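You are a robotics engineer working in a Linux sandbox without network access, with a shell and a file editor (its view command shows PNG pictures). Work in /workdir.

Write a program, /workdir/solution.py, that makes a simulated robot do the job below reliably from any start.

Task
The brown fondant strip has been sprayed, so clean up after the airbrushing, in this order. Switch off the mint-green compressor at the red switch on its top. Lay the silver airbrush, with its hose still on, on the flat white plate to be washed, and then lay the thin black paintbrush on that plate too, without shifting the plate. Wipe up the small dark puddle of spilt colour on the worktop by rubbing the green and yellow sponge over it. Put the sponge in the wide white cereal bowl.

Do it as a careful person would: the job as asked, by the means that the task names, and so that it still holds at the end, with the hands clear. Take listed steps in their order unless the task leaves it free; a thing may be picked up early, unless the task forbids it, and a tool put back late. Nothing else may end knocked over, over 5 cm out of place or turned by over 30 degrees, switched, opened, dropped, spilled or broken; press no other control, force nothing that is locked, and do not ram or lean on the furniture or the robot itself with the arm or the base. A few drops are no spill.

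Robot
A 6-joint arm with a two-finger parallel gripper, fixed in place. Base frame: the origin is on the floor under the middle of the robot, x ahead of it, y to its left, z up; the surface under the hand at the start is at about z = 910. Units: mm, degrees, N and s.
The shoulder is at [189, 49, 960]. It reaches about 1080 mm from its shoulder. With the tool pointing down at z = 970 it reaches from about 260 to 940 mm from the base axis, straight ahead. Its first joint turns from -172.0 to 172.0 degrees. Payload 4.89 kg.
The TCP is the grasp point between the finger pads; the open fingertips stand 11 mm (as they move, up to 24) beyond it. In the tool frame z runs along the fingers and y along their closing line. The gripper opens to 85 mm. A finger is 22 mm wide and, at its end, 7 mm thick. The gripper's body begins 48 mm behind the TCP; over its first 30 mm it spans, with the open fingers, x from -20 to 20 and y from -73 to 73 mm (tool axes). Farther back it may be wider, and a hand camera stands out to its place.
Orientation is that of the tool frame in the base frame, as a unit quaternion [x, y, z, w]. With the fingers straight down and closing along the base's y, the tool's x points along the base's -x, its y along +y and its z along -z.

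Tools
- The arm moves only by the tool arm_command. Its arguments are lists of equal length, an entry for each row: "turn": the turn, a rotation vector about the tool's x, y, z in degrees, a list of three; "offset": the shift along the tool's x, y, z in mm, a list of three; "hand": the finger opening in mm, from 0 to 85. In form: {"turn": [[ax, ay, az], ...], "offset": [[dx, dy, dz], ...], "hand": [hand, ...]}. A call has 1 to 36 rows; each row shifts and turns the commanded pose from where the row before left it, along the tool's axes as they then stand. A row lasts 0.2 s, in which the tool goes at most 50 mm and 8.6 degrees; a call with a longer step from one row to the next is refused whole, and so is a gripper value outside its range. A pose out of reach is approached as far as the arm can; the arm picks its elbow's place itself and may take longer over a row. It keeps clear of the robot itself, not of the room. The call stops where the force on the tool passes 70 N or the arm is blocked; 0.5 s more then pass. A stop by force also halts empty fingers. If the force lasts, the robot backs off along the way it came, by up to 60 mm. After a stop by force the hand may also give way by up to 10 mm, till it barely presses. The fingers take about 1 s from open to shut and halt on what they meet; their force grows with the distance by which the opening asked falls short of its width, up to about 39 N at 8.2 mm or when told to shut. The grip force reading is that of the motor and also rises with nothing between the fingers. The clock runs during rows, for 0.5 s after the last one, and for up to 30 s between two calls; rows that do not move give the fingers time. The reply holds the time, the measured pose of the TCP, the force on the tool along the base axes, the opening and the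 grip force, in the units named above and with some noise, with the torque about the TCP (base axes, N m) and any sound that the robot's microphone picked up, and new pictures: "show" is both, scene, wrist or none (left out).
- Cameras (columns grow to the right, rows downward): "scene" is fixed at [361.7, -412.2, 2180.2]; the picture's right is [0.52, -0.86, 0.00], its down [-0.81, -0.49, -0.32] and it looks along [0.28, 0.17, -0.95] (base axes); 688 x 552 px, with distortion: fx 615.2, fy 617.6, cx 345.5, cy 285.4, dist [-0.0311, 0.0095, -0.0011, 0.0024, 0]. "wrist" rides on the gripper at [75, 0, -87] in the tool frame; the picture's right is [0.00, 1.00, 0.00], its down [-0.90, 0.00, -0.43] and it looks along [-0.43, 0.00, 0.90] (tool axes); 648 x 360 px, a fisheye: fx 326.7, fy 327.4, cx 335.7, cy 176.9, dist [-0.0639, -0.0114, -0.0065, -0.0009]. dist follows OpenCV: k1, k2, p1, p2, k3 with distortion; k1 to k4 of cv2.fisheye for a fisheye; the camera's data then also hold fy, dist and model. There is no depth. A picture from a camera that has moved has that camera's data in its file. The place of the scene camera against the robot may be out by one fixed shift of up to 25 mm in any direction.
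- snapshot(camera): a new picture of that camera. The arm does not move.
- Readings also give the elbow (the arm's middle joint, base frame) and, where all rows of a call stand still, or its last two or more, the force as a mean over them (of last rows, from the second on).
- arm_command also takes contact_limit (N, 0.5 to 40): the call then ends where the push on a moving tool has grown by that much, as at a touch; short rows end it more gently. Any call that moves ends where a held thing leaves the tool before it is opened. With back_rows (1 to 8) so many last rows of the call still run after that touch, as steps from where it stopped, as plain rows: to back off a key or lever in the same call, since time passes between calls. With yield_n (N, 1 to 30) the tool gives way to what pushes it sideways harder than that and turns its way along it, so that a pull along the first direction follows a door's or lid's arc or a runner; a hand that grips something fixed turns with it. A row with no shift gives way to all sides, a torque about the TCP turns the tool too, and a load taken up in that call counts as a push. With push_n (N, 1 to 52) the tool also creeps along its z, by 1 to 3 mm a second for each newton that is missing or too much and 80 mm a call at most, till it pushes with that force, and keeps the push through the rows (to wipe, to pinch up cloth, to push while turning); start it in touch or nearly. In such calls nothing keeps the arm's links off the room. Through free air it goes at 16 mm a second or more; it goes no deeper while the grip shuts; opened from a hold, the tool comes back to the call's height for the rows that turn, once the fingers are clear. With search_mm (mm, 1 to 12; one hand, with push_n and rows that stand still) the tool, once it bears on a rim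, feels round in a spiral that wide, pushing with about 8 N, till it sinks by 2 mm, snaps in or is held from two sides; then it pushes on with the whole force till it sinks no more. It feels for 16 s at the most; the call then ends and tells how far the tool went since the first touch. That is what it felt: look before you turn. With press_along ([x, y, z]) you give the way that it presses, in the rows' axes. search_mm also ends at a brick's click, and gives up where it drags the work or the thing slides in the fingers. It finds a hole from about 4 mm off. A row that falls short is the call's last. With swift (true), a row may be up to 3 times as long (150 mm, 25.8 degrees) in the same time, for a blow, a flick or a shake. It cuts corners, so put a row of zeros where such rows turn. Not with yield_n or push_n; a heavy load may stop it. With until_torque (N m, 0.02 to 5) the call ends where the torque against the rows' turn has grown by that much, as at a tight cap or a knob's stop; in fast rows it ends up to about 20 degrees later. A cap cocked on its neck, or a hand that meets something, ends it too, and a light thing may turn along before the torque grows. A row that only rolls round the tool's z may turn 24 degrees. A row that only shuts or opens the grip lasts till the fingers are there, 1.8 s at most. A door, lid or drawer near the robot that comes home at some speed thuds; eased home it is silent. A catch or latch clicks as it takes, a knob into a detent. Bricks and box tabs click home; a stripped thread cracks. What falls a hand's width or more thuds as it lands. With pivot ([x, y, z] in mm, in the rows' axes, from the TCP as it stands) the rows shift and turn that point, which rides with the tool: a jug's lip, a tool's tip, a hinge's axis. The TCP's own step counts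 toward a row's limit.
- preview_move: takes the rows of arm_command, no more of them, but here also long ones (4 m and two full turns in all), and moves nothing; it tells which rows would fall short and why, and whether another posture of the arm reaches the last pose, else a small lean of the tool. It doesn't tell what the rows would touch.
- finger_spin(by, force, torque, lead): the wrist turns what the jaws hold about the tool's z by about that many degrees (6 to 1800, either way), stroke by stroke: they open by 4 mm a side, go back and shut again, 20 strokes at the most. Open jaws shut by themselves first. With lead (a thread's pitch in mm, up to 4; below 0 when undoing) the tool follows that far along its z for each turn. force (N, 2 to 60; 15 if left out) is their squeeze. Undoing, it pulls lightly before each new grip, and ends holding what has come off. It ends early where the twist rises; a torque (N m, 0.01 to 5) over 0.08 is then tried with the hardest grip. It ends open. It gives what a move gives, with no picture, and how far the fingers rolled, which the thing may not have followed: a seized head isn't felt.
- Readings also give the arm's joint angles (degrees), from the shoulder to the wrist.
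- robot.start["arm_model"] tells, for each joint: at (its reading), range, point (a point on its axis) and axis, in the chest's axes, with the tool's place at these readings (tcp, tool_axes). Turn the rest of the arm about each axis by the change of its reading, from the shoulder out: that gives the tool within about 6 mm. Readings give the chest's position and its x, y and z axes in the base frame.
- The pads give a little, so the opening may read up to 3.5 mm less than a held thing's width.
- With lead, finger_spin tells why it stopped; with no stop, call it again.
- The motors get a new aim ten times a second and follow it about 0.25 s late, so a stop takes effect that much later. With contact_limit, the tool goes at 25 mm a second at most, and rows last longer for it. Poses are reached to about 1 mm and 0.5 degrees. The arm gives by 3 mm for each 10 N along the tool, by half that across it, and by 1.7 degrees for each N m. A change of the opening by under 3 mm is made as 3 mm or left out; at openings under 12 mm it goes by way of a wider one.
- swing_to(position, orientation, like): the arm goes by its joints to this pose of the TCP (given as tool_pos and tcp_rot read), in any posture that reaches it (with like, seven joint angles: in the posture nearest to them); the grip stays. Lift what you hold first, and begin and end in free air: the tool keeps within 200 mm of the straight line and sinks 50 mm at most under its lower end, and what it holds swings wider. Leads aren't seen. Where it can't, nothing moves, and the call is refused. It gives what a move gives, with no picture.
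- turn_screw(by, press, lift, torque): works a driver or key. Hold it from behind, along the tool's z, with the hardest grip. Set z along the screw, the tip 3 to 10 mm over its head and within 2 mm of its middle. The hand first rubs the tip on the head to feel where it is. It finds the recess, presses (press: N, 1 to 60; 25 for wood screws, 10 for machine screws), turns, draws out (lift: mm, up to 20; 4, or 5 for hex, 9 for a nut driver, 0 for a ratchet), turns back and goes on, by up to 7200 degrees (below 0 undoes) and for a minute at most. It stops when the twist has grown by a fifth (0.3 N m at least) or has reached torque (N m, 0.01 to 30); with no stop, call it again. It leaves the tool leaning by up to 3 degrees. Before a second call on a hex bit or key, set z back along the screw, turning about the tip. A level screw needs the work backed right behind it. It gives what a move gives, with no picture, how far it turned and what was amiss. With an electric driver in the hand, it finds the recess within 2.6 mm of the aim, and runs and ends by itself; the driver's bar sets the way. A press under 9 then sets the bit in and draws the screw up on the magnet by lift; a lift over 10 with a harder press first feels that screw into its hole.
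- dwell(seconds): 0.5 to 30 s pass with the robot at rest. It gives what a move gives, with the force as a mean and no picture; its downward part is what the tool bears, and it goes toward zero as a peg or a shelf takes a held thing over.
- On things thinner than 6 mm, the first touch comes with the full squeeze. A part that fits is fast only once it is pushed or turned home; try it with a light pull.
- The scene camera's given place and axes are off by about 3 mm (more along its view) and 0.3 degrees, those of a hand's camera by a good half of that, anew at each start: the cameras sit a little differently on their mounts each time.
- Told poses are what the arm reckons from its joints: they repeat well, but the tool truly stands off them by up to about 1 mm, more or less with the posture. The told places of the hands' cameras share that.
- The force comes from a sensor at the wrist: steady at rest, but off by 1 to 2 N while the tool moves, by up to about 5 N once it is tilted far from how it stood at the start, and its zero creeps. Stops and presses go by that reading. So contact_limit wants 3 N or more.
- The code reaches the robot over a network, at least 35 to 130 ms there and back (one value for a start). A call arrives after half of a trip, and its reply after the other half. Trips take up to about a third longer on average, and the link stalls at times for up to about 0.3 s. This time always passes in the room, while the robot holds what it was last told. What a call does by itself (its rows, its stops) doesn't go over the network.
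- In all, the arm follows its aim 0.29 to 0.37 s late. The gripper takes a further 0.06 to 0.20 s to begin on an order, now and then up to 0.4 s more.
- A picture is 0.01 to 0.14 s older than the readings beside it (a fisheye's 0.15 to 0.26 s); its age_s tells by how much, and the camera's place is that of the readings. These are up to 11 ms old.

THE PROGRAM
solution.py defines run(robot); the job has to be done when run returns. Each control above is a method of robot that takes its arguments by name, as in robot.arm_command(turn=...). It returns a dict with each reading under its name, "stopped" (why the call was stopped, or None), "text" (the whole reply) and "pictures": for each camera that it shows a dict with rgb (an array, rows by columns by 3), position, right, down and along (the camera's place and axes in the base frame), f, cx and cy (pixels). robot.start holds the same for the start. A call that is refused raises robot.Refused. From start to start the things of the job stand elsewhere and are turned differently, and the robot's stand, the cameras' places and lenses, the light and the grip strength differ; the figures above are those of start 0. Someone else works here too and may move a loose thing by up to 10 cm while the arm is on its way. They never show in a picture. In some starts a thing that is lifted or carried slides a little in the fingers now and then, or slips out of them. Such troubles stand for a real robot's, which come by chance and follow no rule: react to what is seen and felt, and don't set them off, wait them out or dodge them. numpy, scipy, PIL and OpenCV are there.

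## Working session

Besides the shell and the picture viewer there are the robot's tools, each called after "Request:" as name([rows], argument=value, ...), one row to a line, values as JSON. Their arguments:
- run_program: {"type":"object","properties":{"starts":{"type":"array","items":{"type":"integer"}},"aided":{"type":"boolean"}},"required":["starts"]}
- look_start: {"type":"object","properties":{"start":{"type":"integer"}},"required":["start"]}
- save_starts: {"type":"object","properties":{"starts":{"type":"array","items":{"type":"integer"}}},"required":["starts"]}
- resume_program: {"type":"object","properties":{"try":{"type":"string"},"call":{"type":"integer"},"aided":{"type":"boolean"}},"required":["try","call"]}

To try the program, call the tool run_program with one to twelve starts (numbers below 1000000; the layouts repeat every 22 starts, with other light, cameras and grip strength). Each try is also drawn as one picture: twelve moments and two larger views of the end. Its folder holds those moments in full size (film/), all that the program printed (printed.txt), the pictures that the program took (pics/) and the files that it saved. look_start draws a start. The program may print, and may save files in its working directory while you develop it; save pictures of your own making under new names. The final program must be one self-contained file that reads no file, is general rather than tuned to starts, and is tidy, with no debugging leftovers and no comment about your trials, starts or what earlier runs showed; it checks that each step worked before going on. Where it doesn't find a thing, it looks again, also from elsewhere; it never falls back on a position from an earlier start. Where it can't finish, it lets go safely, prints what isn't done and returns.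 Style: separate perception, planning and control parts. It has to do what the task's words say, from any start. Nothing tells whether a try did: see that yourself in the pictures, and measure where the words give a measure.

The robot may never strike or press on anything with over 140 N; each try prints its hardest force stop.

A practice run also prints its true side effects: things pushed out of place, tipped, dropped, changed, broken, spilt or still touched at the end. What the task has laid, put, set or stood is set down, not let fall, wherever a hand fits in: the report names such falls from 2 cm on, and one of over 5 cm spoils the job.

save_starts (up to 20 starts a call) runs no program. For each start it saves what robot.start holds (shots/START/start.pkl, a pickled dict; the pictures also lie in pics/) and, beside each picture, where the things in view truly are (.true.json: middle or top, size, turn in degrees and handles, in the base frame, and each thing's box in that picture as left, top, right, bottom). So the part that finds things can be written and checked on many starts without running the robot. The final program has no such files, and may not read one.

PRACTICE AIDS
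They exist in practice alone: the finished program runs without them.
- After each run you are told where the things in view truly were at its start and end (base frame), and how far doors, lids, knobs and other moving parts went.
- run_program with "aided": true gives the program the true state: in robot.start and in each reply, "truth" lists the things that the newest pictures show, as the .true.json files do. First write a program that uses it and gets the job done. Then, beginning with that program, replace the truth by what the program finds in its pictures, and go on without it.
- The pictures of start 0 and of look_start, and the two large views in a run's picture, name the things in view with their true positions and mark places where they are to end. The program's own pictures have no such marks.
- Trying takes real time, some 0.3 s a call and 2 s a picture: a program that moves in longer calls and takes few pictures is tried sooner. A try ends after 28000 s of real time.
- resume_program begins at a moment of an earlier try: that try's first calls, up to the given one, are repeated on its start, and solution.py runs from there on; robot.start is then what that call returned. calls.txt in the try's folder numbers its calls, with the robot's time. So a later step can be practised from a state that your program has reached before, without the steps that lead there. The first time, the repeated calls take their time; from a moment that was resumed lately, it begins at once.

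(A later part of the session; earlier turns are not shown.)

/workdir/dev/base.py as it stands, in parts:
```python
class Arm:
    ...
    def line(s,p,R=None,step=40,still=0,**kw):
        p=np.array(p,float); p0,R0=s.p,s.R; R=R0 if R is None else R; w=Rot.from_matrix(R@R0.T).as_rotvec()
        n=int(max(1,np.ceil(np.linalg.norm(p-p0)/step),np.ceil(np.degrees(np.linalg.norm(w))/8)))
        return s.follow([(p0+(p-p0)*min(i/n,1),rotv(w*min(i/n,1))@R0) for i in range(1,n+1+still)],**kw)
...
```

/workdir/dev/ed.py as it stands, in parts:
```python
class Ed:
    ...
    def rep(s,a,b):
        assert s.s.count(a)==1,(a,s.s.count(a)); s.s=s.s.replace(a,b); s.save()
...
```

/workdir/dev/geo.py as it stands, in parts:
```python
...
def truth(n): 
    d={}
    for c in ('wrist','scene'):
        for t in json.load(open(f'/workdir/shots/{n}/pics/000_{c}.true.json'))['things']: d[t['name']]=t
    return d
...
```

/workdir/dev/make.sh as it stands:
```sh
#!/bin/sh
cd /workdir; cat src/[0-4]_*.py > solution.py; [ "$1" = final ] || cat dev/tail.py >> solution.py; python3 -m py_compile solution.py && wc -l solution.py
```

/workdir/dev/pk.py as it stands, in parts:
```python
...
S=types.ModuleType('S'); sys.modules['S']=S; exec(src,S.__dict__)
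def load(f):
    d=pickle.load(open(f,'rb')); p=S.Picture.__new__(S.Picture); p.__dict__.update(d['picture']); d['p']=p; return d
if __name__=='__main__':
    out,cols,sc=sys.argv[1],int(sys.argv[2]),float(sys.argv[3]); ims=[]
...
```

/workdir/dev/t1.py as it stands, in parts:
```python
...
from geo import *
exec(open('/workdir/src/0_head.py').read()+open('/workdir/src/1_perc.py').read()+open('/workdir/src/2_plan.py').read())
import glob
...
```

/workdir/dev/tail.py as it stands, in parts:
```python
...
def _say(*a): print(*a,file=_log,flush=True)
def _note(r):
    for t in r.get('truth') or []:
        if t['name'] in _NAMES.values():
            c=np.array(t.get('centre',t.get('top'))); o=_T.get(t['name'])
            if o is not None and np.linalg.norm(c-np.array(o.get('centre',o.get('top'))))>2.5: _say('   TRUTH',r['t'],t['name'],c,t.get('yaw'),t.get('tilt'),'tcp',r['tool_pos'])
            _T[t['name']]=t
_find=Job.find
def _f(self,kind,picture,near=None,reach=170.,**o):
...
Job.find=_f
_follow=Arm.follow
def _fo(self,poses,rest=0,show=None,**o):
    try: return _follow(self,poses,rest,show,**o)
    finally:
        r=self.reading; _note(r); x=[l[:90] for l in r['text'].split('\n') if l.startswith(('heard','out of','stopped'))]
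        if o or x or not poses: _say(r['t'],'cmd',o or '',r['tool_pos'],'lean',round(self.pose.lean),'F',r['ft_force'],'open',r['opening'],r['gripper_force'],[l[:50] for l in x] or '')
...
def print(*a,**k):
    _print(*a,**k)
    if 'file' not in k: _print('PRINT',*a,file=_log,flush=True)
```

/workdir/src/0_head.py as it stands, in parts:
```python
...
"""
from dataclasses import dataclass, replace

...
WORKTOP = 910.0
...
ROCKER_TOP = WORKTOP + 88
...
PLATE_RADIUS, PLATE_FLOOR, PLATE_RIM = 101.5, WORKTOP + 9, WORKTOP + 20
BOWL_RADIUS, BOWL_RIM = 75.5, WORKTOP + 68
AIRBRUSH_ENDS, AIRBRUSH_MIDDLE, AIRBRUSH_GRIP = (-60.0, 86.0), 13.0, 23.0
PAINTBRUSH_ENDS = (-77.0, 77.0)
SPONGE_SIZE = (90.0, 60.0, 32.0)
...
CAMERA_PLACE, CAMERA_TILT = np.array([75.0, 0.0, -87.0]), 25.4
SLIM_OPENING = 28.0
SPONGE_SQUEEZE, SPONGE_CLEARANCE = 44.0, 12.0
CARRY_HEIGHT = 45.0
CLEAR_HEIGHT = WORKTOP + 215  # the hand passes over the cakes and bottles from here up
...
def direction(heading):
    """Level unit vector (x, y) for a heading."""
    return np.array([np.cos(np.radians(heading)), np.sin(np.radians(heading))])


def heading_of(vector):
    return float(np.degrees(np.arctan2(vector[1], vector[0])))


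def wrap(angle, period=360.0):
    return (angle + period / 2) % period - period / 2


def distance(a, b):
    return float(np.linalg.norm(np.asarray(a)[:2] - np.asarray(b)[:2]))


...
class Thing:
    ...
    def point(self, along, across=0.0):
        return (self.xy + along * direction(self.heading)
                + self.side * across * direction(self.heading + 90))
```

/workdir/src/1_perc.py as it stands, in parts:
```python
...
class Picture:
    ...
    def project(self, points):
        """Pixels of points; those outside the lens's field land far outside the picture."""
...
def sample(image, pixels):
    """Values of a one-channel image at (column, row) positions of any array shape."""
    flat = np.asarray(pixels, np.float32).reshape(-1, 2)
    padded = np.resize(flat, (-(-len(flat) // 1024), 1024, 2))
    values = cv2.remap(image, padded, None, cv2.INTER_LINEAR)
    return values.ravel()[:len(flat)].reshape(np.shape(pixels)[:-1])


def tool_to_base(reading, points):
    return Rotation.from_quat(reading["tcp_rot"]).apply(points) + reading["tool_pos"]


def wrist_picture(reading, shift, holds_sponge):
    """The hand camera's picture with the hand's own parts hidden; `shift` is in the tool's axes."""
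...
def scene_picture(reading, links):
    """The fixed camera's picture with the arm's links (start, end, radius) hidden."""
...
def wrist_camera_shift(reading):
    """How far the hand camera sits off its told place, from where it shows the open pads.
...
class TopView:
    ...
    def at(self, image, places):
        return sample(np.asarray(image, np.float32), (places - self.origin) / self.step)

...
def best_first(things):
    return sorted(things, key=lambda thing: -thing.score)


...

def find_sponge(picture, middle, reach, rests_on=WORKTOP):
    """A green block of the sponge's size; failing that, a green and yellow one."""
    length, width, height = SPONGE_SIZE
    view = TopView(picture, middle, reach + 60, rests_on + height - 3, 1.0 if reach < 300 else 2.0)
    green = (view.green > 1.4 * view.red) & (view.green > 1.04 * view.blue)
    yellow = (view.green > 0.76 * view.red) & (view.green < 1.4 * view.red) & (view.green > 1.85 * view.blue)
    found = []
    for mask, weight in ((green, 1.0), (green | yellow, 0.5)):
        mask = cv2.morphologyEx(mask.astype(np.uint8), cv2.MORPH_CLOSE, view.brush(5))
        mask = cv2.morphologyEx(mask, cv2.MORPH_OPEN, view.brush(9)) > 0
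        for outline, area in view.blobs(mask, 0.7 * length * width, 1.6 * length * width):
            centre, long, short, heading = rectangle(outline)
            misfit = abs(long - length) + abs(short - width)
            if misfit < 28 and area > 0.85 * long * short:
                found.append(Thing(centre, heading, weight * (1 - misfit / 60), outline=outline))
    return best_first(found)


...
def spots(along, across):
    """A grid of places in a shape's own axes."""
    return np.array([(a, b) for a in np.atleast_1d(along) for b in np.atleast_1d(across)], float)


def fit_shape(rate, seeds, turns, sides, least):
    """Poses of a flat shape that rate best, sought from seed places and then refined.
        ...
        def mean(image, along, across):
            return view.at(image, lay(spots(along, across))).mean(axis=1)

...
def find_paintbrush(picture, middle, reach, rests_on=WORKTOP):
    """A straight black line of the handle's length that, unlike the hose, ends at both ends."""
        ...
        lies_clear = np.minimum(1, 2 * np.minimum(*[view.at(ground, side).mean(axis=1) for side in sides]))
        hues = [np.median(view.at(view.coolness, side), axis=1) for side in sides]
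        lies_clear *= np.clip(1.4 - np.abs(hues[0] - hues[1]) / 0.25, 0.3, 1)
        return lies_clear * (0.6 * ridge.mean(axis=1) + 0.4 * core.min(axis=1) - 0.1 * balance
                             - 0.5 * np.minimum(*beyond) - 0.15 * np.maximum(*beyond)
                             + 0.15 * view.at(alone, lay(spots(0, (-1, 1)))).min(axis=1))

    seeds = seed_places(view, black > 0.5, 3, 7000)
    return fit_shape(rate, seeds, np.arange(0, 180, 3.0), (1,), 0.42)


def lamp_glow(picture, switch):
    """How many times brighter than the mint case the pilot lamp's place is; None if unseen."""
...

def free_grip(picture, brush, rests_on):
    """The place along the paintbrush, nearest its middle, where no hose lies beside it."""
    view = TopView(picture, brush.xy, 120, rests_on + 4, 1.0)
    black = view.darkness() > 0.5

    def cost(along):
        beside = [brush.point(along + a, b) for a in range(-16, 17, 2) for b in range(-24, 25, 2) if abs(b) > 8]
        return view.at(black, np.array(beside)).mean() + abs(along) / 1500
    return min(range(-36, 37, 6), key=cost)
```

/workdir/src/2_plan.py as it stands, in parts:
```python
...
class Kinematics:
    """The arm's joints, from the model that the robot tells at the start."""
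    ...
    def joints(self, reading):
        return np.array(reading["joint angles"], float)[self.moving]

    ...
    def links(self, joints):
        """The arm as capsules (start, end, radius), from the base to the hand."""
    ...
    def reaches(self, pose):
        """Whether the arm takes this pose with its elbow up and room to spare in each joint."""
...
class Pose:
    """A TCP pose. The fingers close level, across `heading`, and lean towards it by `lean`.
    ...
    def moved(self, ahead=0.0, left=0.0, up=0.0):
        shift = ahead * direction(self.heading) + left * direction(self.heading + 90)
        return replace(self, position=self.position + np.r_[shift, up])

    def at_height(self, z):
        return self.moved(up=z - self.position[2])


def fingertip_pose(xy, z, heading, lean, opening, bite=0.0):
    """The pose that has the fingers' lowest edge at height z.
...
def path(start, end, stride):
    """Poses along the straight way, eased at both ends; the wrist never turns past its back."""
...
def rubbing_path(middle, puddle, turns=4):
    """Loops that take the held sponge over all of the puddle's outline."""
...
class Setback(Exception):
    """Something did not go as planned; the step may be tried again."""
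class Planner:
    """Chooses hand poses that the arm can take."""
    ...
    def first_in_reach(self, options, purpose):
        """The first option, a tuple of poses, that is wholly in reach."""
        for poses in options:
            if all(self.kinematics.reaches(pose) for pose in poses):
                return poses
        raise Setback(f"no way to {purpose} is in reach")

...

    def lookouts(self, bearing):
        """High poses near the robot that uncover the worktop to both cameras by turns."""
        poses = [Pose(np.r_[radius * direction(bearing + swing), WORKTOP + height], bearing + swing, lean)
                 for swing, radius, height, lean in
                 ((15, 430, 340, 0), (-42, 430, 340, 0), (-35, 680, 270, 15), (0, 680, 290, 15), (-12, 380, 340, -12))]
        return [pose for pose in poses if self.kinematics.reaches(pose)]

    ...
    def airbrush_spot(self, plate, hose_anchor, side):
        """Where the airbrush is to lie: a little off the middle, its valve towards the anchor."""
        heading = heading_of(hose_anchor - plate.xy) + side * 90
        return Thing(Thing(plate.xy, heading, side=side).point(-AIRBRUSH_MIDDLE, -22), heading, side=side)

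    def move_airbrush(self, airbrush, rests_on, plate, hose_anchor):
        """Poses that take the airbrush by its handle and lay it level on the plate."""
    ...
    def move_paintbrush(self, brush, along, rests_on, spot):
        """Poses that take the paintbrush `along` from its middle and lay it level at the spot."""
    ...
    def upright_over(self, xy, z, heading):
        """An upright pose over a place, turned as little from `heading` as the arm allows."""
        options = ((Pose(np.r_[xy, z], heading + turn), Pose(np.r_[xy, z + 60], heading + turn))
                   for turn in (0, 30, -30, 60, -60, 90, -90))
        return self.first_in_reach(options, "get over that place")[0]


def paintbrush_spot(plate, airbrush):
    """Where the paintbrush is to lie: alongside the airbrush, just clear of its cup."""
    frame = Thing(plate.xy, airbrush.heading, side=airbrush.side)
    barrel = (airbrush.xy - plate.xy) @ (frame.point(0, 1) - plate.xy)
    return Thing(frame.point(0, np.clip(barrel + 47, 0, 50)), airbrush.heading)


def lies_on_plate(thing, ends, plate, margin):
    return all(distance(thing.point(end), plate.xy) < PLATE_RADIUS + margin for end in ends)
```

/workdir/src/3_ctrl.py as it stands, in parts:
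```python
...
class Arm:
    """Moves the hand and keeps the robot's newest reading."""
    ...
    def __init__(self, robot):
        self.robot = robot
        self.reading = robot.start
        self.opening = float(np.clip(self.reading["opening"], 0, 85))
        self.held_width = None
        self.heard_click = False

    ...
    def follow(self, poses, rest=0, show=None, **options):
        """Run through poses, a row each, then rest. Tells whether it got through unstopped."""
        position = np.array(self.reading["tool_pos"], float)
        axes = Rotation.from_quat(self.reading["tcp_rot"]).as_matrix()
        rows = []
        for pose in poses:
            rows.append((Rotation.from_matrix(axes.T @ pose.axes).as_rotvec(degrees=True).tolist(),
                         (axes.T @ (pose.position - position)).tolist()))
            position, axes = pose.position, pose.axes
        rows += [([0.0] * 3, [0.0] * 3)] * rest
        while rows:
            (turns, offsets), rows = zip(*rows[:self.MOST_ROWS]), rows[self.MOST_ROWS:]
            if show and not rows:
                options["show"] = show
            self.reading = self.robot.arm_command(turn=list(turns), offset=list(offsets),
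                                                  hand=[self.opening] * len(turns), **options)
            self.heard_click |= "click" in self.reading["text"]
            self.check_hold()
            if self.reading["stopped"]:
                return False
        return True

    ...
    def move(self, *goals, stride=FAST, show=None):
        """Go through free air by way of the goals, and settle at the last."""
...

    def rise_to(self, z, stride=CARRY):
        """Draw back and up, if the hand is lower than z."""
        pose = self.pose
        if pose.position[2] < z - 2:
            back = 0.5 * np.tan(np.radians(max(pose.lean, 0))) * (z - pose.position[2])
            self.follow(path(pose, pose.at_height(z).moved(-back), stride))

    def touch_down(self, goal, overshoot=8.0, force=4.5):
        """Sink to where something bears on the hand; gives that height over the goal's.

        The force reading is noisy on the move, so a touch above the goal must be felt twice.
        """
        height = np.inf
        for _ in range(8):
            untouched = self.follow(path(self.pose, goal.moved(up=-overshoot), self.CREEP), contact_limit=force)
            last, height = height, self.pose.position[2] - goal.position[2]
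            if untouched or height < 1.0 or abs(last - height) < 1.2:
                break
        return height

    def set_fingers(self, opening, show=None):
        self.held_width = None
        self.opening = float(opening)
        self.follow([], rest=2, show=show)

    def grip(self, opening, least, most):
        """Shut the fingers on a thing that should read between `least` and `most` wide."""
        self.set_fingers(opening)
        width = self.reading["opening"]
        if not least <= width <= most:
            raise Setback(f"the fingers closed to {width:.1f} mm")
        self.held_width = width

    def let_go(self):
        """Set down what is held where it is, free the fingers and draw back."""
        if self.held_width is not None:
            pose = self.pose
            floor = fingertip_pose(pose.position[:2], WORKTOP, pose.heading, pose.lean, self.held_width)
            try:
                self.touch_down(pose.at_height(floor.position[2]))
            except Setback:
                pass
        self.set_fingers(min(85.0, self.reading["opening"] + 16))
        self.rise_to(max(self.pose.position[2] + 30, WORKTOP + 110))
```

Request:
resume_program(try="007_start6", call=67, aided=true)

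```text
start 6: the program ran to its end; ended at 207 s after 10 calls; force stops 0; side effects: none; picture: runs/010_start6/film.png
truly, at the start (base frame, mm): compressor switch middle [1051.0, 44.0, 996.0], turned to 24.0 degrees (shut 0.0, open 24.0); airbrush middle [841.0, -573.0, 916.0], turned -81.0 degrees; side plate middle [741.0, -293.0, 920.0], turned 128.0 degrees; fine paintbrush middle [516.0, -621.0, 914.0], turned -111.0 degrees; sponge middle [445.0, -52.0, 926.0]; small bowl top [458.0, 113.0, 918.0], turned 116.0 degrees
truly, at the end (base frame, mm): compressor switch middle [1051.0, 44.0, 996.0], turned to -0.0 degrees (shut 0.0, open 24.0); airbrush middle [735.0, -324.0, 925.0], turned -14.0 degrees; side plate middle [739.0, -294.0, 920.0], turned 126.0 degrees; fine paintbrush middle [745.0, -267.0, 928.0], turned 1.0 degrees; sponge middle [459.0, 113.0, 950.0]; cereal bowl middle [458.0, 113.0, 944.0], turned 116.0 degrees; top tool unit drawer middle [562.0, 15.0, 780.0], slid to 0.0 (shut 0.0, open 475.0); striped cake middle [745.0, 220.0, 991.0], turned -90.0 degrees; air hose middle [709.0, -228.0, 917.0]
truly, parts that move: compressor switch turns from 0 (shut) to 24 (open) degrees: 24 at the start, -0 to 24 on the way, -0 at the end; top tool unit drawer slides from 0 (shut) to 475 (open) mm: 0 at the start, 0 to 0 on the way, 0 at the end
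start [462.0, 117.9, 1124.8] 85.1 0.0 [-0.1, 0.2, -0.5] [469.0, 104.0, 1092.0]
down [458.2, 113.1, 962.8] 85.1 0.0 [0.3, 0.0, -0.1] [461.0, 109.0, 951.0]
regrip [458.2, 113.0, 963.1] 50.4 4.9 [0.3, -0.2, 0.8] [459.0, 114.0, 948.0]
open [458.2, 113.1, 963.1] 85.1 0.0 [0.2, -0.1, 0.0] [459.0, 113.0, 950.0]
up [457.5, 113.2, 1032.8] 85.1 0.1 [0.0, 0.1, -0.8] [459.0, 113.0, 950.0]
```

```bash
cd /workdir; cat > /tmp/e6.py <<'EOF'
import sys; sys.path.insert(0,'dev')
from ed import Ed
e=Ed('0_head.py')
e.rep('PAINTBRUSH_ENDS = (-77.0, 77.0)','PAINTBRUSH_ENDS, PAINTBRUSH_HANDLE = (-85.0, 85.0), 155.0')
e.rep('BOWL_RADIUS, BOWL_RIM = 75.5, WORKTOP + 68','BOWL_RADIUS, BOWL_RIM, BOWL_SEAT = 75.5, WORKTOP + 68, WORKTOP + 24')
e.rep('''                + self.side * across * direction(self.heading + 90))
''','''                + self.side * across * direction(self.heading + 90))

    def agrees(self, other, along, across):
        """Whether another sighting has the thing in the same place, within these margins."""
        offset = other.xy - self.xy
        return (abs(offset @ direction(self.heading)) < along and abs(offset @ direction(self.heading + 90)) < across
                and abs(wrap(other.heading - self.heading, 180)) < 10)
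''')
e=Ed('1_perc.py')
e.rep('''    return fit_shape(rate, seeds, np.arange(0, 180, 3.0), (1,), 0.42)
''','''    return [centre_paintbrush(view, line) for line in fit_shape(rate, seeds, np.arange(0, 180, 3.0), (1,), 0.42)]


def centre_paintbrush(view, line):
    """The paintbrush's middle and heading to the bristles, from the ends of its black handle."""
    def grey(along, across):
        places = np.array([line.point(a, b) for a, b in spots(along, across)])
        return np.log(view.at(view.grey, places) + 1).reshape(np.size(along), -1)

    def tip(end, outwards):
        levels = grey(end + outwards * np.arange(8, 16), (-4, 0, 4))
        return np.sort(levels[:, [0, 2]].min(axis=1) - levels[:, 1])[-4:].mean()

    half, inner, outer = PAINTBRUSH_HANDLE / 2, np.arange(-7, -1), np.arange(2, 8)
    middle = max(np.arange(-24, 24.5), key=lambda shift: sum(
        grey(shift + way * (half + outer), 0).mean() - grey(shift + way * (half + inner), 0).mean() for way in (-1, 1)))
    way = max((-1, 1), key=lambda way: tip(middle + way * half, way))
    return replace(line, xy=line.point(middle + way * (PAINTBRUSH_ENDS[1] - half)),
                   heading=wrap(line.heading + 90 - 90 * way))
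''')
e.rep('''def free_grip(''','''def sponge_at_fingers(picture, reading):
    """Whether the sponge's green shows between the fingertips."""
    between = tool_to_base(reading, np.array([(x, y, 18) for x in (-8, 0) for y in range(-24, 25, 4)]))
    red, green, blue = (sample(channel.astype(np.float32), picture.project(between))
                        for channel in cv2.split(picture.rgb))
    return np.mean((green > 1.4 * red) & (green > blue)) > 0.4


def free_grip(''')
e=Ed('2_plan.py')
e.rep('''    def lookouts(self''','''    def above(self, pose, z):
        """The pose raised to z, drawn in towards the robot as far as its reach demands."""
        inwards = np.r_[-direction(heading_of(pose.position)), 0]
        options = ((replace(pose, position=pose.at_height(z).position + back * inwards),) for back in range(0, 301, 20))
        return self.first_in_reach(options, "raise the hand")[0]

    def lookouts(self''')
e.rep('point(-AIRBRUSH_MIDDLE, -22)','point(-AIRBRUSH_MIDDLE, -27)')
e=Ed('3_ctrl.py')
e.between('    def rise_to','    def touch_down','')
e.between('    def let_go','','''    def let_go(self):
        """Set down what is held where it is, and free the fingers."""
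        if self.held_width is not None:
            pose = self.pose
            floor = fingertip_pose(pose.position[:2], WORKTOP, pose.heading, pose.lean, self.held_width)
            with suppress(Setback):
                self.touch_down(pose.at_height(floor.position[2]))
        width = self.reading["opening"]
        self.set_fingers(SLIM_OPENING if width < SLIM_OPENING + 5 else FULL_OPENING)
''')
e.rep('''            self.reading = self.robot.arm_command(turn=list(turns), offset=list(offsets),
                                                  hand=[self.opening] * len(turns), **options)
''','''            try:
                self.reading = self.robot.arm_command(turn=list(turns), offset=list(offsets),
                                                      hand=[self.opening] * len(turns), **options)
            except self.robot.Refused as refusal:
                raise Setback(f"a move was refused: {refusal}") from None
''')
e.rep('''    def touch_down(self, goal, overshoot=8.0, force=4.5):''','''    def touch_down(self, goal, overshoot=8.0, force=4.5, stride=CREEP):''')
e.rep('goal.moved(up=-overshoot), self.CREEP)','goal.moved(up=-overshoot), stride)')
e.rep('np.clip(self.reading["opening"], 0, 85)','np.clip(self.reading["opening"], 0, FULL_OPENING)')
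e.rep('''    def set_fingers(self, opening, show=None):
        self.held_width = None
        self.opening = float(opening)
        self.follow([], rest=2, show=show)''','''    def set_fingers(self, opening):
        self.held_width = None
        self.opening = float(opening)
        self.follow([], rest=2)''')
e=Ed('0_head.py')
e.rep('from dataclasses','from contextlib import suppress\nfrom dataclasses')
e.rep('SLIM_OPENING = 28.0','FULL_OPENING, SLIM_OPENING = 85.0, 28.0')
e.rep('SPONGE_SQUEEZE, SPONGE_CLEARANCE = 44.0','SPONGE_SQUEEZE, SPONGE_CLEARANCE = 46.0')
EOF
python3 /tmp/e6.py; cat > src/4_job.py <<'EOF'


# ======================================================================================
# The job
# ======================================================================================

@dataclass(frozen=True)
class Kind:
    """How to find one of the things."""
    name: str
    find: object
    height: float      # of what the camera is aimed at
    sure: float        # score above which a find is believed anywhere
    least: float       # score above which it is believed where the thing is expected
    farthest: float    # from the robot


SWITCH = Kind("switch", find_switch, ROCKER_TOP, 0.4, 0.25, 1200)
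PLATE = Kind("plate", find_plate, PLATE_RIM, 0.6, 0.33, 1100)
AIRBRUSH = Kind("airbrush", find_airbrush, WORKTOP + 6, 0.58, 0.47, 1200)
PAINTBRUSH = Kind("paintbrush", find_paintbrush, WORKTOP + 4, 0.85, 0.65, 1080)
PUDDLE = Kind("puddle", find_puddle, WORKTOP, 0.8, 0.35, 950)
SPONGE = Kind("sponge", find_sponge, WORKTOP + 30, 0.6, 0.35, 950)
BOWL = Kind("bowl", find_bowl, BOWL_RIM, 0.6, 0.3, 950)


class Scout:
    """Takes the cameras to where they are needed and keeps track of the things."""

    STRAY = 350.0  # how far from its last sure place a thing is sought

    def __init__(self, arm, planner):
        self.arm, self.planner = arm, planner
        self.shifts, self.pictured = [], None
        self.bearing = heading_of(arm.pose.position)
        self.known, self.confirmed = {}, set()

    def wrist(self):
        """The hand camera's newest picture; open, empty fingers also help to calibrate it."""
        reading = self.arm.reading
        if reading is not self.pictured and len(self.shifts) < 5 and reading["opening"] > FULL_OPENING - 2:
            shift = wrist_camera_shift(reading)
            if shift is not None:
                self.shifts.append(shift)
        self.pictured = reading
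        shift = np.median(self.shifts, axis=0) if self.shifts else np.zeros(3)
        return wrist_picture(reading, shift, holds_sponge=(self.arm.held_width or 0) > SLIM_OPENING)

    def scene(self):
        kinematics, reading = self.planner.kinematics, self.arm.reading
        return scene_picture(reading, kinematics.links(kinematics.joints(reading)))

    def find(self, kind, picture, near=None, reach=170.0, **options):
        """Finds of a kind in a picture, the best first: near a place, or anywhere in range."""
        if near is None:
            near, reach = np.array([500.0, 0.0]), 800.0
        return [thing for thing in kind.find(picture, near, reach, **options)
                if 250 < np.linalg.norm(thing.xy) < kind.farthest and distance(thing.xy, near) < 1.3 * reach]

    def support(self, kind, xy):
        """Height of what a loose thing at this place lies on."""
        dish, radius, floor = (BOWL, 45, BOWL_SEAT) if kind is SPONGE else (PLATE, PLATE_RADIUS, PLATE_FLOOR)
        return floor if dish in self.known and distance(xy, self.known[dish].xy) < radius else WORKTOP

    def spot(self, kind, near, reach=170.0):
        """The thing as the hand camera's newest picture shows it near a place, or None."""
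        options = {"rests_on": self.support(kind, near)} if kind in (AIRBRUSH, PAINTBRUSH, SPONGE) else {}
        found = [thing for thing in self.find(kind, self.wrist(), near, reach, **options) if thing.score > kind.least]
        return max(found, key=lambda thing: thing.score - distance(thing.xy, near) / 1000, default=None)

    def take_stock(self):
        """Note where things seem to be from the start's pictures."""
        self.wrist()
        scene = self.scene()
        for kind in (SWITCH, PLATE, AIRBRUSH, PAINTBRUSH, PUDDLE, SPONGE, BOWL):
            found = self.find(kind, scene)
            if found and found[0].score > kind.sure:
                self.known[kind] = found[0]
        if SWITCH in self.known:
            self.bearing = heading_of(self.known[SWITCH].xy)

    def travel(self, goal, show="wrist"):
        """Take the empty hand to a high pose. Long ways lead by the robot's side of the worktop."""
        arm, vias = self.arm, []
        if arm.pose.position[2] < CLEAR_HEIGHT - 20:
            arm.move(self.planner.above(arm.pose, CLEAR_HEIGHT - 15))
        start = arm.pose
        if distance(start.position, goal.position) > 350:
            middle = (start.position + goal.position) / 2
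            radius = np.clip(np.linalg.norm(middle[:2]), 400, 700)
            height = max(middle[2], CLEAR_HEIGHT + 40)
            vias = [Pose(np.r_[radius * direction(heading_of(middle)), height], heading_of(middle),
                         (start.lean + goal.lean) / 2)]
        arm.opening = FULL_OPENING
        arm.move(*vias, goal, show=show)

    def inspect(self, kind, guess, asides):
        """Look closely at where a thing is thought to be; gives what is seen there, or None."""
        def look(thing, aside):
            aim = thing.xy + aside * direction(heading_of(thing.xy) + 90)
            self.travel(self.planner.look(aim, kind.height, thing.heading if kind is SWITCH else None))
            return self.spot(kind, thing.xy)

        for aside in asides:
            seen = look(guess, aside)
            if seen and distance(seen.xy, guess.xy) > 45:
                seen = look(seen, aside)
            if seen:
                return seen
        return None

    def guesses(self, kind):
        """Places where a thing may be, and whether it is expected there; the likeliest first."""
        last, doubtful = self.known.get(kind), []
        if last:
            yield last, True
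        near, reach = (last.xy, self.STRAY) if kind in self.confirmed else (None, None)
        for lookout in self.planner.lookouts(self.bearing):
            self.travel(lookout, show="both")
            for thing in best_first(self.find(kind, self.scene(), near, reach) + self.find(kind, self.wrist(), near, reach)):
                if thing.score > kind.sure:
                    yield thing, True
                elif thing.score > kind.least:
                    doubtful.append(thing)
        for thing in best_first(doubtful)[:4]:
            yield thing, False

    def locate(self, kind):
        """Find a thing for certain: where it was last, else from lookouts round the worktop."""
        visited = []
        for guess, expected in self.guesses(kind):
            if any(distance(guess.xy, place) < 40 for place in visited):
                continue
            visited.append(guess.xy)
            seen = self.inspect(kind, guess, (0, -90, 90) if expected else (0,))
            if seen and (seen.score > kind.sure or expected and distance(seen.xy, guess.xy) < 60):
                self.known[kind] = seen
                self.confirmed.add(kind)
                return seen
        raise Setback(f"the {kind.name} is not to be seen")


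class Job:
    """The steps of the job; each tells whether its end is seen to hold."""

    TRIES = 7

    def __init__(self, robot):
        self.arm = Arm(robot)
        self.planner = Planner(Kinematics(robot.start))
        self.scout = Scout(self.arm, self.planner)
        self.known = self.scout.known
        self.hose_anchor = None

    def close_in(self, kind, plan, hover, opening, last_look):
        """Bring the fingers just over a thing, looking on the way that it has not been moved.

        `plan(thing)` gives poses, the first of them the grasp; the last plan is returned.
        """
        arm, scout, thing, doubted = self.arm, self.scout, self.known[kind], False
        for _ in range(6):
            arm.opening = FULL_OPENING
            arm.move(plan(thing)[0].moved(-hover[0], up=hover[1]), show="wrist")
            seen = scout.spot(kind, thing.xy, 120)
            if seen is None:
                raise Setback(f"the {kind.name} is no longer there")
            stayed, thing = thing.agrees(seen, 22, 15), seen
            self.known[kind] = thing
            if stayed:
                poses = plan(thing)
                arm.opening = opening
                arm.move(poses[0].moved(-8 * np.sin(np.radians(poses[0].lean)), up=last_look + 18),
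                         poses[0].moved(up=last_look), stride=arm.SLOW, show="wrist")
                seen = scout.spot(kind, thing.xy, 60)
                if doubted or seen and thing.agrees(seen, 22, 7):
                    return poses
            doubted = stayed
        raise Setback(f"the {kind.name} does not stay in one place")

    def pinch(self, kind, take, least, most):
        """Feel for the surface with the fingers astride a slim thing, and grip it."""
        arm = self.arm
        on_plate = self.scout.support(kind, self.known[kind].xy) > WORKTOP
        if arm.touch_down(take) > (12 if on_plate else 5.5):
            raise Setback("the fingers came down on something")
        arm.move(arm.pose.moved(up=1.0))
        arm.grip(0, least, most)

    @contextmanager
    def carrying(self, kind):
        """However a carry ends, the thing is next sought under the hand."""
        try:
            yield
        finally:
            self.known[kind] = replace(self.known[kind], xy=self.arm.pose.position[:2])

    def hover_over(self, dish, goal, up):
        """Carry the held thing to `up` over a goal in the plate or bowl, which may have been moved.

        Gives the goal, shifted along with it.
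        """
        arm = self.arm
        for _ in range(4):
            believed, seen = self.known[dish].xy, None
            for ahead, left, higher in ((0, 0, 0), (35, 0, 5), (0, -90, 10), (0, 90, 10), (-70, 0, 10)):
                view = goal.moved(ahead, left, up + higher)
                if seen is None and (higher == 0 or self.planner.kinematics.reaches(view)):
                    arm.move(view, stride=arm.CARRY, show="wrist")
                    seen = self.scout.spot(dish, believed, 130)
            if seen is None:
                raise Setback(f"the {dish.name} is no longer there")
            self.known[dish] = seen
            goal = replace(goal, position=goal.position + np.r_[seen.xy - believed, 0])
            if distance(seen.xy, believed) < 12:
                break
        arm.move(goal.moved(up=up), stride=arm.CARRY)
        return goal

    def set_down(self, dish, goal, up, feels_right):
        """Lower the held thing till the dish bears it. An unexpected height calls for a new look."""
        arm = self.arm
        for tries_left in (2, 1, 0):
            goal = self.hover_over(dish, goal, up)
            height = arm.touch_down(goal, overshoot=2 - feels_right[0], force=4.0)
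            if feels_right[0] < height < feels_right[1] or not tries_left:
                return
            arm.move(goal.moved(up=up), stride=arm.SLOW)

    def lay_on_plate(self, lay):
        arm = self.arm
        self.set_down(PLATE, lay, CARRY_HEIGHT - (PLATE_FLOOR - WORKTOP), (-6, 9))
        arm.set_fingers(SLIM_OPENING - 4)
        arm.move(arm.pose.moved(up=22), stride=arm.SLOW / 2)

    def seen_on_plate(self, kind, ends, margin):
        """Look at the plate; tells whether the thing lies on it from end to end."""
        plate = self.scout.locate(PLATE)
        seen = self.scout.spot(kind, plate.xy, 110)
        if seen:
            self.known[kind] = seen
        return seen is not None and lies_on_plate(seen, ends, plate, margin)

    def fetch(self, kind, ends, margin):
        """Locate a tool; tells whether it has still to be laid on the plate."""
        tool = self.scout.locate(kind)
        return self.scout.support(kind, tool.xy) == WORKTOP or not lies_on_plate(tool, ends, self.known[PLATE], margin)

    def switch_off(self):
        arm, scout = self.arm, self.scout
        switch = scout.locate(SWITCH)
        scout.bearing, lookout = heading_of(switch.xy), arm.pose
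        for along in (-7.5, -10.0, -5.0):
            press = self.planner.press(switch, along)
            arm.opening, arm.heard_click = 0.0, False
            arm.move(press.moved(-15, up=45), press.moved(up=14), stride=arm.SLOW)
            arm.set_fingers(0)
            for force in (4.5, 6.0, 10.0, 14.0):
                if not arm.heard_click:
                    arm.follow(path(arm.pose, press.moved(up=-7), arm.CREEP), contact_limit=force)
            arm.move(press.moved(-15, up=45), stride=arm.SLOW)
            arm.opening = FULL_OPENING
            arm.move(lookout, stride=arm.CARRY, show="wrist")
            glow = lamp_glow(scout.wrist(), switch)
            if arm.heard_click if glow is None else glow < 1.3:
                return True
        return False

    def lay_airbrush(self):
        arm, scout = self.arm, self.scout
        plate = scout.locate(PLATE)
        if not self.fetch(AIRBRUSH, AIRBRUSH_ENDS, 0):
            return True
        if self.hose_anchor is None:
            self.hose_anchor = self.known[AIRBRUSH].point(0, -110)

        def plan(seen):
            return self.planner.move_airbrush(seen, scout.support(AIRBRUSH, seen.xy), plate, self.hose_anchor)
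        take, lay = self.close_in(AIRBRUSH, plan, (55, 80), SLIM_OPENING, 22)
        self.pinch(AIRBRUSH, take, 7.5, 14.0)
        with self.carrying(AIRBRUSH):
            held, side = arm.pose, self.known[AIRBRUSH].side
            arm.move(held.moved(-8, -3 * side, 10), held.moved(-35, -6 * side, CARRY_HEIGHT), stride=arm.SLOW)
            self.lay_on_plate(lay)
        return self.seen_on_plate(AIRBRUSH, AIRBRUSH_ENDS, 0)

    def lay_paintbrush(self):
        arm, scout = self.arm, self.scout
        if not self.fetch(PAINTBRUSH, PAINTBRUSH_ENDS, 8):
            return True
        spot = paintbrush_spot(self.known[PLATE], self.known[AIRBRUSH])

        def plan(seen):
            rests_on = scout.support(PAINTBRUSH, seen.xy)
            return self.planner.move_paintbrush(seen, free_grip(scout.wrist(), seen, rests_on), rests_on, spot)
        take, lay = self.close_in(PAINTBRUSH, plan, (30, 90), SLIM_OPENING, 18)
        self.pinch(PAINTBRUSH, take, 6.0, 11.0)
        with self.carrying(PAINTBRUSH):
            arm.move(arm.pose.moved(up=CARRY_HEIGHT), stride=arm.SLOW)
            self.lay_on_plate(lay)
        return self.seen_on_plate(PAINTBRUSH, PAINTBRUSH_ENDS, 8)

    def take_sponge(self):
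        arm, scout = self.arm, self.scout
        scout.locate(SPONGE)

        def plan(seen):
            return (self.planner.take_sponge(seen, scout.support(SPONGE, seen.xy)),)
        take, = self.close_in(SPONGE, plan, (10, 100), FULL_OPENING, 36)
        if arm.touch_down(take, overshoot=0, force=6.0, stride=4.0) > 5:
            raise Setback("the fingers came down on something")
        arm.grip(SPONGE_SQUEEZE, SPONGE_SQUEEZE + 0.7, SPONGE_SIZE[1] + 5)

    def rub(self, stain):
        """Rub the held sponge over a stain and look from the side; gives what is left, or None."""
        arm = self.arm
        down = self.planner.upright_over(stain.xy, SPONGE_LEVEL, arm.pose.heading)
        lifted = max(arm.pose.position[2], SPONGE_LEVEL + CARRY_HEIGHT)
        arm.move(arm.pose.at_height(lifted), down.at_height(lifted), down.moved(up=12), stride=arm.CARRY)
        arm.touch_down(down.moved(up=4), force=3.5)
        arm.follow(rubbing_path(down.at_height(arm.pose.position[2]), stain), push_n=7)
        side = np.sign((self.known[BOWL].xy - stain.xy) @ direction(down.heading + 90))
        arm.move(down.moved(up=70), down.moved(0, 150 * side, 80), stride=arm.CARRY, show="wrist")
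        puddle = self.known[PUDDLE]
        left = self.scout.find(PUDDLE, self.scout.wrist(), puddle.xy, 70, least_area=120)
        return next((rest for rest in left if distance(rest.xy, puddle.xy) < 50), None)

    def wipe(self):
        for kind in (PUDDLE, BOWL):
            if kind not in self.scout.confirmed:
                self.scout.locate(kind)
        self.take_sponge()
        stain = self.known[PUDDLE]
        with self.carrying(SPONGE):
            for _ in range(4):
                stain = self.rub(stain)
                if stain is None:
                    return True
        return False

    def stow_sponge(self):
        arm, scout = self.arm, self.scout
        if arm.held_width is None:
            scout.locate(BOWL)
            self.take_sponge()
        with self.carrying(SPONGE):
            over = BOWL_RIM + 14 - BOWL_SEAT
            goal = self.planner.upright_over(self.known[BOWL].xy, SPONGE_LEVEL + BOWL_SEAT - WORKTOP - 4, arm.pose.heading)
            arm.move(arm.pose.at_height(goal.position[2] + over), stride=arm.CARRY)
            self.set_down(BOWL, goal, over, (-9, 14))
            seated = arm.pose
            for _ in range(3):
                arm.set_fingers(FULL_OPENING)
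                arm.move(seated.moved(up=over), stride=arm.SLOW)
                bowl = scout.locate(BOWL)
                if not sponge_at_fingers(scout.wrist(), arm.reading):
                    break
                arm.move(seated.moved(up=over), stride=arm.CARRY)
                arm.touch_down(seated, overshoot=0, force=6.0, stride=4.0)
                arm.set_fingers(SPONGE_SQUEEZE)
        sponge = scout.spot(SPONGE, bowl.xy, 60)
        return sponge is not None and distance(sponge.xy, bowl.xy) < 35

    def complete(self, step):
        for _ in range(self.TRIES):
            try:
                if step():
                    return True
            except Setback as setback:
                print(f"{step.__name__}: {setback}")
            with suppress(Setback):
                self.arm.let_go()
        return False

    def run(self):
        steps = [("switch the compressor off", self.switch_off),
                 ("lay the airbrush on the plate", self.lay_airbrush),
                 ("lay the paintbrush on the plate", self.lay_paintbrush),
                 ("wipe up the puddle", self.wipe),
                 ("put the sponge in the bowl", self.stow_sponge)]
        self.scout.take_stock()
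        while steps and self.complete(steps[0][1]):
            steps.pop(0)
        with suppress(Setback):
            self.scout.travel(self.planner.lookouts(self.scout.bearing)[0], show=None)
        print("Not done: " + "; ".join(name for name, _ in steps) if steps else "All done.")


def run(robot):
    Job(robot).run()
EOF
python3 - <<'EOF'
import sys; sys.path.insert(0,'dev')
from ed import Ed
e=Ed('0_head.py')
e.rep('import suppress','import contextmanager, suppress')
e.rep('SPONGE_SQUEEZE, SPONGE_CLEARANCE = 46.0, 12.0\n','SPONGE_SQUEEZE, SPONGE_CLEARANCE = 46.0, 12.0\nSPONGE_LEVEL = WORKTOP + 33  # of the TCP while the held sponge lies on the worktop\n')
s=open('dev/tail.py').read().replace('Job.find','Scout.find')
s=s.replace("r=self.reading; _note(r);","r=self.reading; _note(r); _cab(r);")
s=s.replace("_follow=Arm.follow","""_J=[]; _ji=Job.__init__
def _j(self,robot): _ji(self,robot); _J.append(self)
Job.__init__=_j
_minc=[25]
def _cab(r):
    j=_J[0]; sw=j.known.get(SWITCH)
    if sw is None: return
    K=j.planner.kinematics; c=1e9
    for a,b,rad in K.links(K.joints(r)):
        for p in np.linspace(a,b,5):
            x=(p[:2]-sw.xy)@direction(sw.heading); c=min(c,np.hypot(max(-185-x,0),max(1432-p[2],0))-rad)
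    if c<_minc[0]: _minc[0]=c; _say('   CABINET',round(c),r['t'],r['tool_pos'])
_follow=Arm.follow""")
open('dev/tail.py','w').write(s)
EOF
sh dev/make.sh; python3 dev/ev.py paintbrush 4
```

```text
1326 solution.py
24 true pct [0.65 0.76 1.   1.05 1.12] false max [0.49 0.72 0.99] err mean/sd [ 2.6 -0.4 -0.2] [6.  1.3 0.4]
007_start4/f067.pkl 0.84 0.99 [ 0.2 -1.   0.2] 914.0 1111
006_start0/f015.pkl 0.86 0.59 [13.  -1.7  0.8] 914.0 1164
007_start3/f027.pkl 1.04 0.73 [ 2.1  2.4 -0.5] 914.0 1214
007_start3/f028.pkl 1.04 0.73 [12.3 -2.5  0.2] 914.0 1214
```

```bash
cd /workdir; cat > /tmp/d4.py <<'EOF'
import sys,glob; sys.path.insert(0,'dev')
from pk import *
for f in sorted(glob.glob('runs/00[67]*/f*.pkl')):
    d=load(f); p=d['p']
    if d['kind']!='paintbrush' or not p.fisheye or d['near'] is None: continue
    t=d['truth']['fine paintbrush']; r=S.find_paintbrush(p,d['near'],d['reach'],919. if t['centre'][2]>921 else 910.)
    print(f[8:],[(round(x.score,2),round((x.xy-t['centre'][:2])@S.direction(t['yaw'])),round((x.xy-t['centre'][:2])@S.direction(t['yaw']+90)),round(S.wrap(x.heading-t['yaw']))) for x in r[:3]])
EOF
python3 /tmp/d4.py; R=runs/007_start4; python3 dev/pk.py view/a.png 2 1 $R/f066.pkl $R/f067.pkl runs/007_start1/f021.pkl runs/007_start1/f022.pkl
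```

```text
_start0/f015.pkl [(0.86, -13, 1, -179), (0.85, -13, 1, -180), (0.79, -13, 1, -180)]
_start0/f016.pkl [(1.01, 2, 0, -1), (0.96, 1, 1, -1), (0.83, 1, 1, 0)]
_start0/f019.pkl [(1.06, 2, 0, 0), (0.99, 2, 1, 1), (0.93, 2, 0, 0)]
_start1/f021.pkl [(0.65, -15, 1, 179), (0.65, -15, 1, 179), (0.6, 0, 0, 0)]
_start1/f022.pkl [(0.75, -12, 2, 179), (0.68, -13, 2, 179)]
_start1/f025.pkl [(1.11, 2, 0, 0), (1.11, 2, 0, 0), (1.1, 2, 0, 0)]
_start2/f015.pkl [(1.11, -4, -2, 0), (1.09, -5, -2, 0), (1.08, -4, -2, 0)]
_start2/f016.pkl [(1.06, -4, 0, 0), (1.05, -4, 0, 0), (1.04, -4, 0, 0)]
_start2/f017.pkl [(0.98, -4, -2, 0), (0.9, -4, -2, 0), (0.67, 15, -2, 2)]
_start2/f018.pkl [(1.1, -4, -2, 0), (1.09, -3, -2, 0), (1.07, -4, -2, 0)]
_start2/f019.pkl [(1.05, -4, 1, 0), (1.04, -4, 1, 0), (0.98, -19, 0, 179)]
_start2/f022.pkl [(1.12, -3, 2, 0), (1.1, -2, 2, 0), (1.1, -2, 2, 0)]
_start3/f025.pkl [(1.05, 1, 2, 0), (1.04, 2, 3, -1), (0.97, 1, 3, 1)]
_start3/f026.pkl [(1.0, 1, 0, 0), (0.95, 0, 0, -1), (0.59, 3, 3, -1)]
_start3/f027.pkl [(1.04, 2, 2, 0), (1.03, 3, 2, 0), (0.99, 2, 2, -1)]
_start3/f028.pkl [(1.04, -12, 2, -180), (1.03, 3, 1, 0), (1.02, -12, 3, -180)]
_start3/f029.pkl [(1.06, -14, 1, -180), (1.0, -1, 0, 0), (0.91, 1, 2, -2)]
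_start3/f038.pkl [(1.11, 4, -1, 0), (1.1, 4, -1, 0), (1.06, 4, -1, 0)]
_start4/f066.pkl [(0.94, -1, 0, 0), (0.94, -1, 0, 0), (0.85, 0, 0, 0)]
_start4/f067.pkl [(0.99, -23, 154, -66), (0.96, -23, 155, -66), (0.84, 0, -1, 0)]
_start4/f070.pkl [(1.11, 1, 1, 0), (1.06, 0, 0, -1), (0.67, 41, 172, 57)]
_start6/f015.pkl [(1.07, 1, -1, 0), (1.07, 1, -1, 0), (1.03, 1, 0, 1)]
_start6/f016.pkl [(1.05, 2, 1, 0), (1.05, 2, 1, 0), (1.01, 2, 0, 0)]
_start6/f019.pkl [(1.11, 1, -1, 0), (1.11, 1, -1, 0), (0.49, 15, -2, 2)]
```

View /workdir/view/a.png

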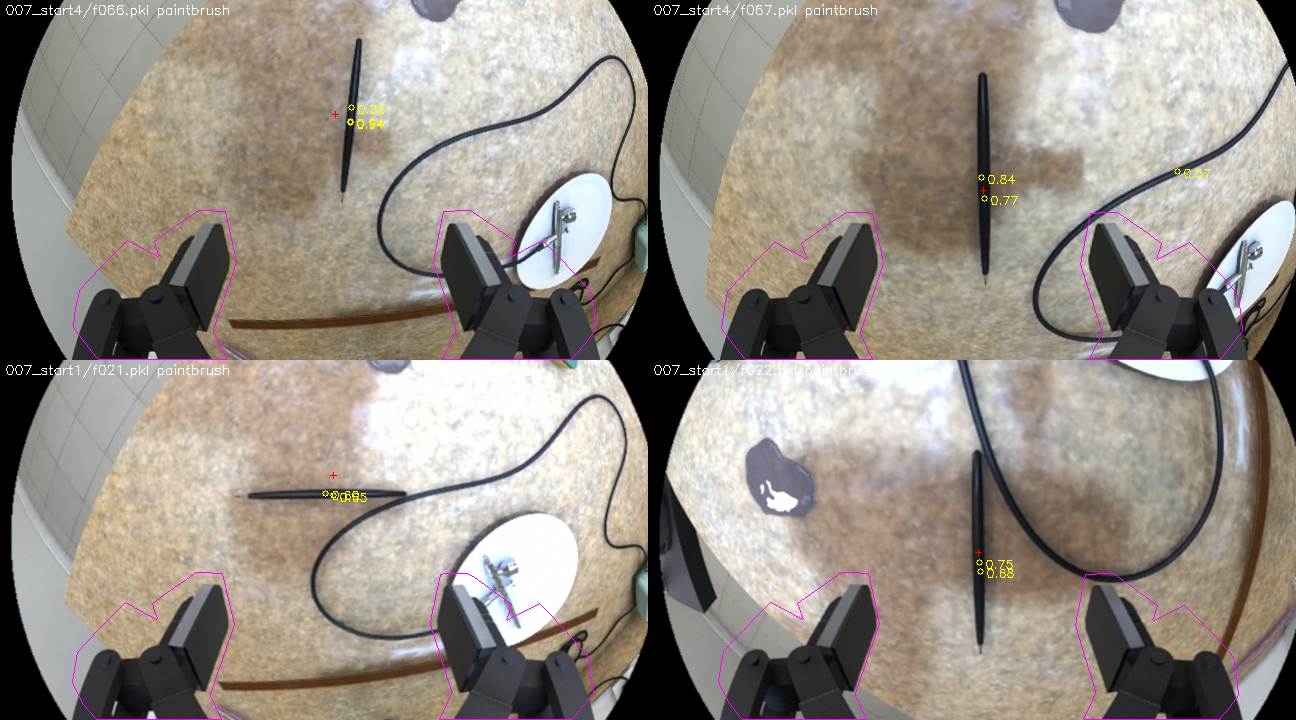

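```bash
cd /workdir; cat > /tmp/d5.py <<'EOF'
import sys,glob; sys.path.insert(0,'dev')
from pk import *
from multiprocessing import Pool
import geo
def stats(p,x,z):
    A=np.arange(-70,71,5.); B=np.arange(-12,12.1,.75)
    g=np.array([[np.r_[x.point(a,b),z] for b in B] for a in A])
    v=S.sample(p.rgb.astype(np.float32).mean(2),p.project(g))+6
    bg=np.maximum(v[:,:4].mean(1),v[:,-4:].mean(1))[:,None]
    bg2=(v[:,:4].mean(1)+v[:,-4:].mean(1))[:,None]/2
    dk=np.clip((1-v/bg2-.2)/.5,0,1)[:,5:-5]; m=dk.sum(1)*.75; c=(dk*B[5:-5]).sum(1)/(dk.sum(1)+1e-6)
    mid=np.median(m[np.abs(A)<=25]); e=[np.median(m[:4]),np.median(m[-4:])]
    res=c-np.polyval(np.polyfit(A,c,1),A)
    return mid,mid/max(min(e),.1),mid/max(max(e),.1),np.median(np.abs(res))
def one(f):
    if isinstance(f,int):
        s=geo.load(f); t=geo.truth(f).get('fine paintbrush'); K=S.Kinematics(s); p=S.scene_picture(s,K.links(K.joints(s))); near,reach=np.array([500,0]),800
        if t is None: return []
    else:
        d=load(f); p=d['p']
        if not p.fisheye or 'fine paintbrush' not in d['truth'] or d['kind'] not in('paintbrush','puddle','plate'): return []
        t=d['truth']['fine paintbrush']; near=d['near'] if d['near'] is not None else np.array([500,0]); reach=200 if d['near'] is not None else 800
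        if t['centre'][2]>935: return []
    z=919. if t['centre'][2]>921 else 910.
    out=[]; last=[]
    for x in S.find_paintbrush(p,near,reach,z):
        if any(S.distance(x.xy,l)<25 for l in last) or np.linalg.norm(x.xy)>1080: continue
        last.append(x.xy); ok=S.distance(x.xy,t['centre'])<45 and abs(S.wrap(x.heading-t['yaw'],180))<10
        x=S.replace(x,xy=x.point(-7.5))
        out.append((ok,p.fisheye,x.score)+stats(p,x,z+4))
    return out
if __name__=='__main__':
    R=np.array([r for rs in Pool(2).map(one,sorted(glob.glob('runs/00[67]*/f*.pkl'))+[i for i in range(40) if i!=18]) for r in rs],float)
    np.set_printoptions(precision=2,suppress=True)
    for w in (1,0):
        for ok in (1,0):
            X=R[(R[:,0]==ok)&(R[:,1]==w)&((R[:,2]>.55)|(ok==1))][:,2:]; print('wrist' if w else 'scene','true' if ok else 'false',len(X)); print(np.percentile(X,[0,10,50,90,100],axis=0).T)
EOF
python3 /tmp/d5.py
```

```text
wrist true 53
[[  0.42   0.47   0.98   1.11   1.12]
 [  2.49   6.95   8.35   8.9   11.64]
 [  1.13   1.36   1.5   42.4  116.37]
 [  0.89   1.07   1.3    1.43   3.63]
 [  0.04   0.04   0.08   0.64   1.12]]
wrist false 112
[[  0.55   0.58   0.69   0.78   0.9 ]
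 [  3.56   4.22   5.28   9.13  11.6 ]
 [  0.88   0.97   1.19  28.21 114.4 ]
 [  0.4    0.8    0.94   1.06   1.51]
 [  0.18   0.77   1.33   2.12   2.74]]
scene true 43
[[ 0.43  0.53  1.02  1.07  1.09]
 [ 6.77  7.33  7.96  8.45  9.28]
 [ 1.26  1.32  1.43  1.63 81.57]
 [ 0.95  1.18  1.31  1.39  1.45]
 [ 0.05  0.06  0.1   0.18  0.79]]
scene false 62
[[ 0.55  0.57  0.6   0.68  0.73]
 [ 2.9   3.4   4.62  6.65  9.73]
 [ 0.83  1.1   1.38  3.63 49.91]
 [ 0.58  0.76  0.91  1.07  1.4 ]
 [ 0.11  0.38  1.68  2.    2.18]]
```

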